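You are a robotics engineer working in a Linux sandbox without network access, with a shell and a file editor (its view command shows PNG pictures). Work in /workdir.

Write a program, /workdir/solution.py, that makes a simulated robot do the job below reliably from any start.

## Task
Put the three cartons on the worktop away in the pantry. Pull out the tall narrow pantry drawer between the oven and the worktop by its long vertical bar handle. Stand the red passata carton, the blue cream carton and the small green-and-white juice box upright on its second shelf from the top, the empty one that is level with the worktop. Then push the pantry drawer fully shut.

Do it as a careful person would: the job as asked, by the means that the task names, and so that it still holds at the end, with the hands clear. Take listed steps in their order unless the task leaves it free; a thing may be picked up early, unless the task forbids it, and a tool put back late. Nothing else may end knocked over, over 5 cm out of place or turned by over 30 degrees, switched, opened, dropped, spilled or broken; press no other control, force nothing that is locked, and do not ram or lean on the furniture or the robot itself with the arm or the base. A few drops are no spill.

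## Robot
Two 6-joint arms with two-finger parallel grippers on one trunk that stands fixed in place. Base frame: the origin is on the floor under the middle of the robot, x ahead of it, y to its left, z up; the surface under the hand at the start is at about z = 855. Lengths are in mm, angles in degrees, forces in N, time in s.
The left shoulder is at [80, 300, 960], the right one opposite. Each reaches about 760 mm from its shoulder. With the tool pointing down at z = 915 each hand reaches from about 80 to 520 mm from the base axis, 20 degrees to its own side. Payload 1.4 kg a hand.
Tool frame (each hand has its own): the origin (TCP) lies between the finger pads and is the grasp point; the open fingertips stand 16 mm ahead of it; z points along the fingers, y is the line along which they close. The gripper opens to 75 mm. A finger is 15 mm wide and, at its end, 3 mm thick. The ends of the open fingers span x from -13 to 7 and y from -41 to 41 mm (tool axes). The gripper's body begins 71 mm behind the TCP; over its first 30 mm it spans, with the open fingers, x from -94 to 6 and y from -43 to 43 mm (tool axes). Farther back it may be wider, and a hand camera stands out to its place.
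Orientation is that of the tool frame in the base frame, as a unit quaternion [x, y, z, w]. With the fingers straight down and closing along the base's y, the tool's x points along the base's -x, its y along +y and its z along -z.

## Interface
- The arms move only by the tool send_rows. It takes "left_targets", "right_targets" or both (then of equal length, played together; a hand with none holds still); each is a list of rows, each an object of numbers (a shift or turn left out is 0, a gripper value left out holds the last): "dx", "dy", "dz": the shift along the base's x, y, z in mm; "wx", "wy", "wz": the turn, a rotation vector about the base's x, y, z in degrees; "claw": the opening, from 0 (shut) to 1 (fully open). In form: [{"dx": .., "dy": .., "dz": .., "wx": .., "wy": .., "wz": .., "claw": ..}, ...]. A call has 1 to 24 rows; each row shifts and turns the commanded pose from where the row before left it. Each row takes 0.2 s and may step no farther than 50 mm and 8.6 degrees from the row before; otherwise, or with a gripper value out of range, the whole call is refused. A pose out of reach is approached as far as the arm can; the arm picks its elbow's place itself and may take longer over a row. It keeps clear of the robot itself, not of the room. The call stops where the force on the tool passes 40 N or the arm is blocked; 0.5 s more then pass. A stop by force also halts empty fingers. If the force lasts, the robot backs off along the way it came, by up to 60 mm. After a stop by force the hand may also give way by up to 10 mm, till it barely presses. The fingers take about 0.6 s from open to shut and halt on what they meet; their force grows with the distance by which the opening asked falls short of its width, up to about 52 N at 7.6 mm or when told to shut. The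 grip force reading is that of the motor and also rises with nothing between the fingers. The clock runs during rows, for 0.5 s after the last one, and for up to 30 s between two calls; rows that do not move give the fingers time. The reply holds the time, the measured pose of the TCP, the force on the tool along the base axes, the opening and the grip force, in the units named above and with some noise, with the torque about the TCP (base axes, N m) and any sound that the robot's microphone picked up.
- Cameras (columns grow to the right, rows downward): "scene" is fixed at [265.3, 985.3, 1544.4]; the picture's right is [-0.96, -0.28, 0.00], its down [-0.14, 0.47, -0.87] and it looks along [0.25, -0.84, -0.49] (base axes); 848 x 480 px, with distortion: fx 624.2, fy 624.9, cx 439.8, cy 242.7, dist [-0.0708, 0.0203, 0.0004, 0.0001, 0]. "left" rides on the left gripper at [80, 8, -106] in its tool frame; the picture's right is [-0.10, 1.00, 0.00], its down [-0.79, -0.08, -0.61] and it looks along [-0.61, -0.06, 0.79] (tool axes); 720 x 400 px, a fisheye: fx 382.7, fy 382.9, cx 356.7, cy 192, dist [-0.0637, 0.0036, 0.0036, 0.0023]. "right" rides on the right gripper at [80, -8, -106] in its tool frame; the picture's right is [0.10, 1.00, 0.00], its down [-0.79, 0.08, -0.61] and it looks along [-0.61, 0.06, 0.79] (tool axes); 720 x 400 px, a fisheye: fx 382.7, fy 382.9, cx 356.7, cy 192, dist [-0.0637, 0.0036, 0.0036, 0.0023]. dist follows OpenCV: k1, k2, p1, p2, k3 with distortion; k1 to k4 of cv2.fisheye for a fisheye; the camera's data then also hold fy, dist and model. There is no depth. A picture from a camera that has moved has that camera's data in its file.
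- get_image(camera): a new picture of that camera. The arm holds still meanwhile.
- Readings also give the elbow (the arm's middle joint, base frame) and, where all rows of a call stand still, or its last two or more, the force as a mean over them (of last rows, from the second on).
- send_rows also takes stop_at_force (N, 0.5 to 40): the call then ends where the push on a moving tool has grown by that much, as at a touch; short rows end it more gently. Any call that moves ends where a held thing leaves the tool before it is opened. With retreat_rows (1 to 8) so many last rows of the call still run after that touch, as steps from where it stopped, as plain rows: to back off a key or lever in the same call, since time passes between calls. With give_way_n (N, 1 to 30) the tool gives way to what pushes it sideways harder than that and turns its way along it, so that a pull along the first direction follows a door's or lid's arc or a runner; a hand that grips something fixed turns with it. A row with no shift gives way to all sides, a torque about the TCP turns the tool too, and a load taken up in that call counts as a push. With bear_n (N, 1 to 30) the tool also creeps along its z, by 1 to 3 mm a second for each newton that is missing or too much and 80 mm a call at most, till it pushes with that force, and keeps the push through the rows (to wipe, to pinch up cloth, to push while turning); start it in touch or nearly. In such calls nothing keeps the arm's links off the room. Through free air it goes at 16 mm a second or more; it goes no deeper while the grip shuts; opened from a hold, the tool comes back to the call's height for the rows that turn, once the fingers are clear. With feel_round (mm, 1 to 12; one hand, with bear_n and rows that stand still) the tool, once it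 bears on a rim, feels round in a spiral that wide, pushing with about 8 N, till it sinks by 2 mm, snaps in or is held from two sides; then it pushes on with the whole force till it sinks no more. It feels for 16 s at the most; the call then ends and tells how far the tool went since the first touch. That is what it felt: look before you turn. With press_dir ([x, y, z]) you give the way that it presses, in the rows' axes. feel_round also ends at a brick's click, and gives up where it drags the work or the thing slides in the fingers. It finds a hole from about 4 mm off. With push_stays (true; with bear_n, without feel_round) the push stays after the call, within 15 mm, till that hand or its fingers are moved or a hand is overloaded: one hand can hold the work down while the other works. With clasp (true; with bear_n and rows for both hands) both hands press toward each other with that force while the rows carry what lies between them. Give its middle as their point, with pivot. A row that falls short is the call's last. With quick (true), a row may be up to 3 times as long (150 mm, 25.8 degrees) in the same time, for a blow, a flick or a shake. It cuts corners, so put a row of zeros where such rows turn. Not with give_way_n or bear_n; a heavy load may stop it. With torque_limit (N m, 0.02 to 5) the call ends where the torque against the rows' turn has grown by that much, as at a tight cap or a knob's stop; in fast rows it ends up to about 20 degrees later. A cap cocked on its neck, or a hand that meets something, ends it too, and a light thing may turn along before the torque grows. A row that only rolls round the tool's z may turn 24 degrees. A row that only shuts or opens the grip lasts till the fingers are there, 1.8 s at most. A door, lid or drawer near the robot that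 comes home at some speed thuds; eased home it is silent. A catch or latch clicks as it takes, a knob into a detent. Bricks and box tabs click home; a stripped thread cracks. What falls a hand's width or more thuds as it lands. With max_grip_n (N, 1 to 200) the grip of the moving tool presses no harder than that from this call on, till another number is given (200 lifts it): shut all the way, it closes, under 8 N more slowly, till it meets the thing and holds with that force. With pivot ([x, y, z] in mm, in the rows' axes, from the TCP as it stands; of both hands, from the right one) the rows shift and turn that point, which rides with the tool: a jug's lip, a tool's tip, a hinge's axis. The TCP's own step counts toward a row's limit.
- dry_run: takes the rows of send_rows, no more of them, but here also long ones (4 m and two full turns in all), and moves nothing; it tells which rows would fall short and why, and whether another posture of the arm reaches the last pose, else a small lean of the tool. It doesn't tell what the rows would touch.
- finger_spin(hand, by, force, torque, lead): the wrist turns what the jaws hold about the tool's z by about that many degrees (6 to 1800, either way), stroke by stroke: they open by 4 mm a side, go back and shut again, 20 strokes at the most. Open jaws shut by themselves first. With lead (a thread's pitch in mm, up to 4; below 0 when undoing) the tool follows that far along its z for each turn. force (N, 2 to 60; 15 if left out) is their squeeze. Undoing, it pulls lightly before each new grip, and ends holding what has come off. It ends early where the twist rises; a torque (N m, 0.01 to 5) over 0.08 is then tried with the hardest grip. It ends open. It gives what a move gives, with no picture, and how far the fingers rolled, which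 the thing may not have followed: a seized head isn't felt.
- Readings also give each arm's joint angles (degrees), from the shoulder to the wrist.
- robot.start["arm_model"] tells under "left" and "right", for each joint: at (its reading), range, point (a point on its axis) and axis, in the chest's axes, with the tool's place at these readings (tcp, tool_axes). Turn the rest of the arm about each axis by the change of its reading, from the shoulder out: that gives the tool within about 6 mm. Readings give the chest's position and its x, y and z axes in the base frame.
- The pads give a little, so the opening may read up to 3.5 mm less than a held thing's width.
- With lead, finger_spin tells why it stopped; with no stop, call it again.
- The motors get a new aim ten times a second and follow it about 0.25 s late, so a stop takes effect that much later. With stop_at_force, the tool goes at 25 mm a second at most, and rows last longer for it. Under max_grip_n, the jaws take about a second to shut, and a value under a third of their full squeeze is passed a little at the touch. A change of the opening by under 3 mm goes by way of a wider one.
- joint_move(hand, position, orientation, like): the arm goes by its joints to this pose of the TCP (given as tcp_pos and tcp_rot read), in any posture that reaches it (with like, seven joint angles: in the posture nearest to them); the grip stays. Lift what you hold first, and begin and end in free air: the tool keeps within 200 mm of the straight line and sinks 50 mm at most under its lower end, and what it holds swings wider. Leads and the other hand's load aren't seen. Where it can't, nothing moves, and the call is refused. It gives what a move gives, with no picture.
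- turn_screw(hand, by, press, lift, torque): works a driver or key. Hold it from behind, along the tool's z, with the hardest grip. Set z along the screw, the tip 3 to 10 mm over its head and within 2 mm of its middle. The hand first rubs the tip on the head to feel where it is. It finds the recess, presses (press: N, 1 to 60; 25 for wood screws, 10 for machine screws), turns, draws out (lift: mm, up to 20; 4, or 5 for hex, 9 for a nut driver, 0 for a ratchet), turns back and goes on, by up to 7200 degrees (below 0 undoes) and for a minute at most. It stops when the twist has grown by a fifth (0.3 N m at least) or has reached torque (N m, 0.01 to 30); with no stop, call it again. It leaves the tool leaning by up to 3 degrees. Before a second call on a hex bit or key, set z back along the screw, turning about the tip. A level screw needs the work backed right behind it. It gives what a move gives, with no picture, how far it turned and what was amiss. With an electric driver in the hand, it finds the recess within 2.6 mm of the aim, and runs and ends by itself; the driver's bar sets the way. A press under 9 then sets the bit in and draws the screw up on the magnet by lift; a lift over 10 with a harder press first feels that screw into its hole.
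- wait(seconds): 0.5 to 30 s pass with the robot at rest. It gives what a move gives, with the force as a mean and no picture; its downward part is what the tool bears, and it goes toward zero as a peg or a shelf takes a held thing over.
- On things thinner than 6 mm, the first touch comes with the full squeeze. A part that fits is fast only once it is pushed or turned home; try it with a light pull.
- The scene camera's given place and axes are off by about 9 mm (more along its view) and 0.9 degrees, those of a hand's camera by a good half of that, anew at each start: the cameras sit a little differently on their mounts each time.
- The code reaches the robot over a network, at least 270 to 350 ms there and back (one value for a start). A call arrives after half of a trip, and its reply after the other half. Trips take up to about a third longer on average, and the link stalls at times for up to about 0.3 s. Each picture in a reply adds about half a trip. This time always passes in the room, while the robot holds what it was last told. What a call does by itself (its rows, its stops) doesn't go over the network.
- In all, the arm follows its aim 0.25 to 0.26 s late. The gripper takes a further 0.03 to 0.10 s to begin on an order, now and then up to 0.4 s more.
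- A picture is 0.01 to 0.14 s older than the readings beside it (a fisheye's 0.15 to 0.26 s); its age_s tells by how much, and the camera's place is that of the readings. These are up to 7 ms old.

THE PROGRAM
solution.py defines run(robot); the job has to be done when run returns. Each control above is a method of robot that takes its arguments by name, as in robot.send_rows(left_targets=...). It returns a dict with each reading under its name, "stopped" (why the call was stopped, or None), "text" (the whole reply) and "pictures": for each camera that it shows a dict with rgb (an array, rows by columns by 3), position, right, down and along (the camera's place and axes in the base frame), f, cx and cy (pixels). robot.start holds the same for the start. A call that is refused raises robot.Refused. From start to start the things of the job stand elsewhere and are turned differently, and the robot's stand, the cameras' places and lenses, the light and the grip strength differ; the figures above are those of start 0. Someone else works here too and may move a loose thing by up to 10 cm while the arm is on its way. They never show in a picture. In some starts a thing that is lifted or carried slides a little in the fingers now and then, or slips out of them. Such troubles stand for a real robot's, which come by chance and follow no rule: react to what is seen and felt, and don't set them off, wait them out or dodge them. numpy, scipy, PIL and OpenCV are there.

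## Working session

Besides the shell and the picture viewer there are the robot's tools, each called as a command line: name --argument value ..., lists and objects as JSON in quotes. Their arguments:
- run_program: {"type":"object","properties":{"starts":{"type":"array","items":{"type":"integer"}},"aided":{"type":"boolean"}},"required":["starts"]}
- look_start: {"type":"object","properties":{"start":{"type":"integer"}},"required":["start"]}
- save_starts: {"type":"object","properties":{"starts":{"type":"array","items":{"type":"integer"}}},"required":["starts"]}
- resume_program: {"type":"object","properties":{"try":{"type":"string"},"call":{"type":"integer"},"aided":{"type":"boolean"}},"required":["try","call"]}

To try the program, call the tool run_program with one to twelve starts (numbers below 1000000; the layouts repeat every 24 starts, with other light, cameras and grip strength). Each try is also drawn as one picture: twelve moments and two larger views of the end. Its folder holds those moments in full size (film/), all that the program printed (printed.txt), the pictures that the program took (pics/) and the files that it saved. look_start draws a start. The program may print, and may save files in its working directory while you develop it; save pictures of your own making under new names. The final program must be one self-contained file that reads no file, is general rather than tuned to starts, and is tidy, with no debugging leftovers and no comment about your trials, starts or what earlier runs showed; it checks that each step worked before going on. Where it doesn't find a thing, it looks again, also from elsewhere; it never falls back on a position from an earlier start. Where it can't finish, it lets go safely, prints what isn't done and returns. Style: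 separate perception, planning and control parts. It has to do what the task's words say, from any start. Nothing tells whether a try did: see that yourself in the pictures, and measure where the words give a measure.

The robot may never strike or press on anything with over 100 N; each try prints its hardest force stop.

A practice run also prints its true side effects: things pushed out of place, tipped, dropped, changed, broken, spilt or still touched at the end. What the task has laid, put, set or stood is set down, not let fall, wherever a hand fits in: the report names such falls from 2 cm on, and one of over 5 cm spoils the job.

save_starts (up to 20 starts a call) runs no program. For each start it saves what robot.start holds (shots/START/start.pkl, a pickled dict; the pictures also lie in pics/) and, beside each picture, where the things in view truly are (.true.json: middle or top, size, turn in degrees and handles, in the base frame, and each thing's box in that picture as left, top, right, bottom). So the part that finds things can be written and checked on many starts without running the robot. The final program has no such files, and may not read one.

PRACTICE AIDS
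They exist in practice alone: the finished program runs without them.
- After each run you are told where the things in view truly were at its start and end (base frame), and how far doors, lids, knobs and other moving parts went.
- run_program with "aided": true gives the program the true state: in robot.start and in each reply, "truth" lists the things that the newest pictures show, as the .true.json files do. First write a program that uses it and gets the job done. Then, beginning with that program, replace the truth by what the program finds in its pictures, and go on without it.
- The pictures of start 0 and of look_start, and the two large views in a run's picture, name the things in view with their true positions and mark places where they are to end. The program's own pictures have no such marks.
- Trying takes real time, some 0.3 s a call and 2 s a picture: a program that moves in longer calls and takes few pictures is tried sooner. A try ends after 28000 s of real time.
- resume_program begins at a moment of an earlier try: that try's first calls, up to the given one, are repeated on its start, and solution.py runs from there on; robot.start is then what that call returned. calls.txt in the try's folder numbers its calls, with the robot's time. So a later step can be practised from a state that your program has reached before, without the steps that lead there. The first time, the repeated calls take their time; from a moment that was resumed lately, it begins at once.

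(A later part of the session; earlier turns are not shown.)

```bash
cd /workdir && ls && wc -l src/*.py dev/hook.py && cat build.sh
```

```text
build.sh
dev
pics
runs
shots
solution.py
src
start0
tab.py
  291 src/a_geometry.py
  587 src/b_perception.py
  432 src/c_planning.py
   84 src/d_control.py
  298 src/e_job.py
   81 dev/hook.py
 1773 total
#!/bin/bash
cd /workdir; cat src/[a-e]_*.py > solution.py
if [ "$1" = dev ]; then cat dev/hook.py $2 >> solution.py; fi
python3 -c "import ast;ast.parse(open('solution.py').read())" && wc -l solution.py
```

```bash
cd /workdir && cat src/a_geometry.py
```

```text
"""Put three cartons away in the pull-out pantry and shut it.

Lengths are in mm, angles in degrees. Places are in the kitchen frame: its origin is on the floor under
the handle bar of the shut pantry, u is the way the pantry pulls out, v points toward the worktop, z up.
A hand's pose is (u, v, z, heading, pitch); the fingers always close along a level line.

Parts: geometry (arm, kitchen, cartons), perception, planning, control, and the job itself.
"""
import copy
import itertools
from dataclasses import dataclass, replace
from functools import cache, cached_property

import cv2
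import numpy as np
from scipy.linalg import block_diag
from scipy.ndimage import gaussian_filter1d
from scipy.sparse.csgraph import dijkstra
from scipy.spatial.transform import Rotation


class Trouble(Exception):
    """A step could not be planned or did not work out."""


# ======================================================================================================
# Geometry
# ======================================================================================================

SIDES = {"left": 1, "right": -1}
FULL_GRIP = 75.0
JOINT_LOW = np.array([-125.0, -80.0, 22.0, -88.0, -88.0, -118.0])
JOINT_HIGH = np.array([125.0, 118.0, 160.0, 88.0, 88.0, 118.0])
SHOULDER, UPPER_ARM, FOREARM, WRIST, HAND = np.array(
    [[20, 0, 0], [0, 0, 264], [-60, 0, 245], [0, 0, 74], [44, 0, 166.3]])

WORKTOP, WORKTOP_FRONT, WALL = 855.0, -100.0, -705.0
PANTRY_FRONT, PANTRY_SIDE, TRAVEL = -50.3, 165.8, 440.0
SHELF, RAIL_HEIGHT, RAIL_SIDE, BAR_RADIUS = 850.0, 898.0, 123.0, 7.5
LID_RADIUS, LID_HEIGHT = 13.5, 16.0


@dataclass(frozen=True)
class Kind:
    """A sort of loose thing. Its x runs along its printed faces."""
    name: str
    half_x: float
    half_y: float
    height: float


PASSATA = Kind("passata carton", 36.0, 21.0, 120.0)
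CREAM = Kind("cream carton", 26.0, 26.0, 120.0)
JUICE = Kind("juice box", 21.5, 16.5, 105.0)
CUP = Kind("cup", 38.0, 38.0, 140.0)
CARTONS = (PASSATA, CREAM, JUICE)


def spin(axis, degrees):
    """Rotation matrices about the coordinate axis 0, 1 or 2."""
    angle = np.radians(degrees)
    i, j = (axis + 1) % 3, (axis + 2) % 3
    R = np.zeros(np.shape(angle) + (3, 3))
    R[..., axis, axis] = 1
    R[..., i, i] = R[..., j, j] = np.cos(angle)
    R[..., j, i] = np.sin(angle)
    R[..., i, j] = -R[..., j, i]
    return R


def wrap(degrees, period=360):
    return (degrees + period / 2) % period - period / 2


def unit(vectors):
    return vectors / (np.linalg.norm(vectors, axis=-1, keepdims=True) + 1e-9)


def stack(*columns):
    return np.stack(np.broadcast_arrays(*columns), -1).astype(float)


def grid(*axes):
    """All combinations of the given values, one to a row."""
    return stack(*np.meshgrid(*axes, indexing="ij")).reshape(-1, len(axes))


class Frame:
    """A place p with axes R (as columns), or a stack of them."""

    def __init__(self, p=(0, 0, 0), R=np.eye(3)):
        self.p, self.R = np.asarray(p, float), R

    def __matmul__(self, other):
        return Frame(self.p + (self.R @ other.p[..., None])[..., 0], self.R @ other.R)

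    def inverse(self):
        return Frame(R=np.swapaxes(self.R, -1, -2)) @ Frame(-self.p)

    def out(self, points):
        """Points given in this frame, expressed in the frame that it is given in."""
        return points @ np.swapaxes(self.R, -1, -2) + self.p[..., None, :]

    def into(self, points):
        return (points - self.p[..., None, :]) @ self.R

    def nudged(self, change):
        """Shifted by change[:3] and turned by change[3:], both in its own axes."""
        return self @ Frame(change[:3], Rotation.from_rotvec(change[3:], degrees=True).as_matrix())


def tool_frame(pose):
    return Frame(pose[..., :3], spin(2, pose[..., 3]) @ spin(1, 90 + pose[..., 4]))


def upright(place):
    """The frame, at its foot, of a thing that stands at (u, v, z, yaw)."""
    return Frame(place[..., :3], spin(2, place[..., 3]))


def beads(corners, radius, spacing):
    """Spheres (x, y, z, radius) strung along a broken line."""
    corners = np.array(corners, float)
    points = [corners[:1]]
    for a, b in zip(corners, corners[1:]):
        points.append(np.linspace(a, b, int(np.ceil(np.linalg.norm(b - a) / spacing)) + 1)[1:])
    points = np.concatenate(points)
    return np.c_[points, np.full(len(points), radius)]


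@cache
def hand_spheres(width):
    """The gripper, its camera and the fingers at this opening, in the tool frame."""
    finger = np.concatenate([
        beads([(-7, 2, 13), (-37, 3, -25), (-72, 3, -50), (-94, 3, -60), (-94, 18, -65)], 3, 22),
        beads([(7, 2, 13), (9, 3, -18), (9, 16, -52), (9, 21, -66)], 3, 20),
        beads([(-25, 9, -48), (-60, 10, -62)], 12, 40)]) + [0, width / 2, 0, 0]
    return np.concatenate([
        finger, finger * [1, -1, 1, 1],
        beads([(-90, -41, -76), (-90, 41, -76), (-90, 41, -91), (-90, -41, -91)], 4, 30),
        beads([(-45, -32, -83), (-6, -32, -81), (-6, 32, -81), (-45, 32, -83)], 15, 40),
        beads([(-84, -12, -110), (-84, 12, -110)], 12, 30),
        beads([(-44, 0, -110), (-44, 0, -175)], 34, 25),
        beads([(0, 0, -122), (70, 0, -122)], 10, 15),
        beads([(92, -8, -122), (92, 8, -122)], 17, 20)])


@cache
def carton_spheres(kind):
    """The outline of a carton and its lid, in its own frame."""
    x, y, top = kind.half_x - 2, kind.half_y - 2, kind.height - 2
    ring = beads([(x, y, 0), (-x, y, 0), (-x, -y, 0), (x, -y, 0), (x, y, 0)], 2, 30)[1:]
    rings = [ring + [0, 0, z, 0] for z in (2, 22, 45, top * 0.7, top)]
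    return np.concatenate(rings + [[[0, 0, top + 5, LID_RADIUS + 2]]])


LINK_SPHERES = (beads([(0, 0, 60), (0, 0, 210)], 36, 50),
                np.concatenate([beads([(0, 0, 0), (-55, 0, 20), (-60, 0, 45)], 54, 45),
                                beads([(-60, 0, 105), FOREARM], 36, 40)]),
                beads([(-25, 0, 40), (-40, 0, 74), (-72, 0, 74)], 41, 40))
HAND_BULK = np.array([(-44, 0, -150, 40), (-45, 0, -70, 72), (-5, 30, -15, 32), (-5, -30, -15, 32),
                      (35, 0, -122, 25), (92, 0, -122, 25)], float)


class Chain:
    """One arm: its base frame and the angles by which its joints stand off their readings."""

    def __init__(self, base=Frame(), offsets=np.zeros(6)):
        self.base, self.offsets = base, offsets
        self.ahead = np.degrees(np.arctan2(base.R[1, 0], base.R[0, 0]))

    def links(self, readings):
        """The frames of the upper arm, forearm, wrist and tool."""
        q = np.moveaxis(readings + self.offsets, -1, 0)
        upper = self.base @ Frame(R=spin(2, q[0])) @ Frame(SHOULDER, spin(1, q[1]))
        fore = upper @ Frame(UPPER_ARM, spin(1, q[2]))
        wrist = fore @ Frame(FOREARM, spin(1, q[3]))
        return upper, fore, wrist, wrist @ Frame(WRIST, spin(0, q[4]) @ spin(2, q[5])) @ Frame(HAND)

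    def tool(self, readings):
        return self.links(readings)[3]

    def readings(self, tool):
        """Joint readings that put the tool there; a place out of reach gives a straight elbow."""
        centre = self.base.inverse() @ tool @ Frame(-HAND)
        x, y, z = np.moveaxis(centre.p, -1, 0)
        turn = np.degrees(np.arctan2(y, x))
        M = spin(2, -turn) @ centre.R
        lean = np.arctan2(M[..., 0, 2], M[..., 2, 2])
        lean = np.where(lean < -1, lean + 2 * np.pi, lean)
        out, up = np.hypot(x, y) - SHOULDER[0] - WRIST[2] * np.sin(lean), z - WRIST[2] * np.cos(lean)
        a, b = UPPER_ARM[2], np.linalg.norm(FOREARM)
        bend = np.arccos(np.clip((out ** 2 + up ** 2 - a * a - b * b) / (2 * a * b), -1, 1))
        lift = np.arctan2(out, up) - np.arctan2(b * np.sin(bend), a + b * np.cos(bend))
        elbow = bend + np.arctan2(-FOREARM[0], FOREARM[2])
        rest = stack(lift, elbow, lean - lift - elbow, -np.arcsin(np.clip(M[..., 1, 2], -1, 1)),
                     np.arctan2(M[..., 1, 0], M[..., 1, 1]))
        return np.concatenate([turn[..., None], np.degrees(rest)], -1) - self.offsets

    def slack(self, readings):
        """Degrees left to the nearest joint limit or to a straight elbow."""
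        to_limits = np.minimum(readings - JOINT_LOW, JOINT_HIGH - readings).min(-1)
        return np.minimum(to_limits, readings[..., 2] + self.offsets[2] - JOINT_LOW[2] + 4)

    def pose(self, tool):
        """The pose with level fingers that is nearest to this tool frame."""
        heading = np.degrees(np.arctan2(-tool.R[..., 0, 1], tool.R[..., 1, 1]))
        M = spin(2, -heading) @ tool.R
        pitch = np.degrees(np.arctan2(-M[..., 2, 2], M[..., 0, 2]))
        return stack(*np.moveaxis(tool.p, -1, 0), self.unwound(heading), pitch)

    def unwound(self, heading):
        return self.ahead + wrap(heading - self.ahead)

    def blocks(self, readings):
        """The whole arm as an obstacle."""
        parts = LINK_SPHERES + (HAND_BULK,)
        spheres = [np.c_[link.out(part[:, :3]), np.zeros((len(part), 4)), part[:, 3]]
                   for link, part in zip(self.links(readings), parts)]
        return list(np.concatenate(spheres))


def block(u, v, z, rounding=0.0, frame=Frame()):
    """An upright box from three spans, as the row (centre, half sizes, yaw, rounding)."""
    spans = np.array([u, v, z], float)
    yaw = np.degrees(np.arctan2(frame.R[1, 0], frame.R[0, 0]))
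    return np.r_[frame.out(spans.mean(1)[None])[0], np.abs(np.diff(spans)[:, 0]) / 2, yaw, rounding]


def fixed_blocks():
    """Tall unit, worktop, base units and wall."""
    return [block((-632, PANTRY_FRONT), (-1050, PANTRY_SIDE), (0, 1469)),
            block((WALL, WORKTOP_FRONT), (172, 2500), (826, WORKTOP)),
            block((WALL, -104), (172, 2500), (0, 826)),
            block((WALL - 200, WALL), (-1050, 2500), (0, 2500))]


def pantry_blocks(opening):
    """The front of the pantry drawer and the boards of its shelves."""
    front = block((opening - 66, opening + PANTRY_FRONT), (-147, 147), (143, 1444))
    return [front] + [block((-70, opening - 66), (-128, 128), (top - 11, top)) for top in (562, SHELF, 1130)]


def keep_out_blocks(opening):
    """Handles, knobs, the tap, the pantry's rails and what its other shelves hold."""
    inside = (-70, opening - 66)
    return [block((-50, 5), (-740, -170), (0, 1440)),
            block((-104, -55), (215, 2500), (0, 790)),
            block((WALL, -400), (1000, 1600), (WORKTOP, 1080)),
            block((opening - 50, opening), (0, 0), (816, 816), BAR_RADIUS),
            block(inside, (-128, 128), (1130, 1444)),
            block(inside, (-128, 128), (143, 800)),
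            block(inside, (RAIL_SIDE, RAIL_SIDE), (RAIL_HEIGHT, RAIL_HEIGHT), 4),
            block(inside, (-RAIL_SIDE, -RAIL_SIDE), (RAIL_HEIGHT, RAIL_HEIGHT), 4)]


def trunk_blocks(robot):
    """The robot's plate, the feet of its arms, its mast and its head."""
    return [block((-100, 170), (-440, 440), (810, 852), frame=robot),
            block((60, 60), (300, 300), (850, 880), 48, robot),
            block((60, 60), (-300, -300), (850, 880), 48, robot),
            block((-28, -28), (0, 0), (850, 1500), 38, robot),
            block((-90, 80), (-90, 90), (1440, 1600), frame=robot)]


def thing_blocks(kind, place):
    """The body and the lid of a thing that stands at (u, v, z, yaw)."""
    frame = upright(place)
    body = block((-kind.half_x, kind.half_x), (-kind.half_y, kind.half_y), (0, kind.height), frame=frame)
    lid = block((-12, 12), (-12, 12), (kind.height, kind.height + LID_HEIGHT), frame=frame)
    return [body] if kind is CUP else [body, lid]


def gaps(centres, radii, blocks, far=60):
    """How far each sphere is from the nearest of the blocks, or `far` if that is less."""
    u, v, z = points = np.moveaxis(centres, -1, 0).astype(np.float32, order="C")
    low, high = points.reshape(3, -1).min(1), points.reshape(3, -1).max(1)
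    blocks = np.array(blocks, np.float32)
    extent = blocks[:, 3:6] + blocks[:, [4, 3, 5]] * (blocks[:, 6:7] != 0) * [1, 1, 0] + blocks[:, 7:]
    apart = np.maximum(np.abs(blocks[:, :3] - (low + high) / 2) - extent - (high - low) / 2, 0)
    nearest = np.full(u.shape, 1e4, np.float32)
    for cu, cv, cz, hu, hv, hz, yaw, rounding in blocks[np.linalg.norm(apart, axis=1) < far + np.max(radii)]:
        a, b = u - cu, v - cv
        if yaw:
            cos, sin = np.cos(np.radians(yaw)), np.sin(np.radians(yaw))
            a, b = a * cos + b * sin, b * cos - a * sin
        a, b, c = (np.maximum(np.abs(d) - half, 0) for d, half in ((a, hu), (b, hv), (z - cz, hz)))
        np.minimum(nearest, np.sqrt(a * a + b * b + c * c) - rounding, out=nearest)
    return np.minimum(nearest - radii, far)
```

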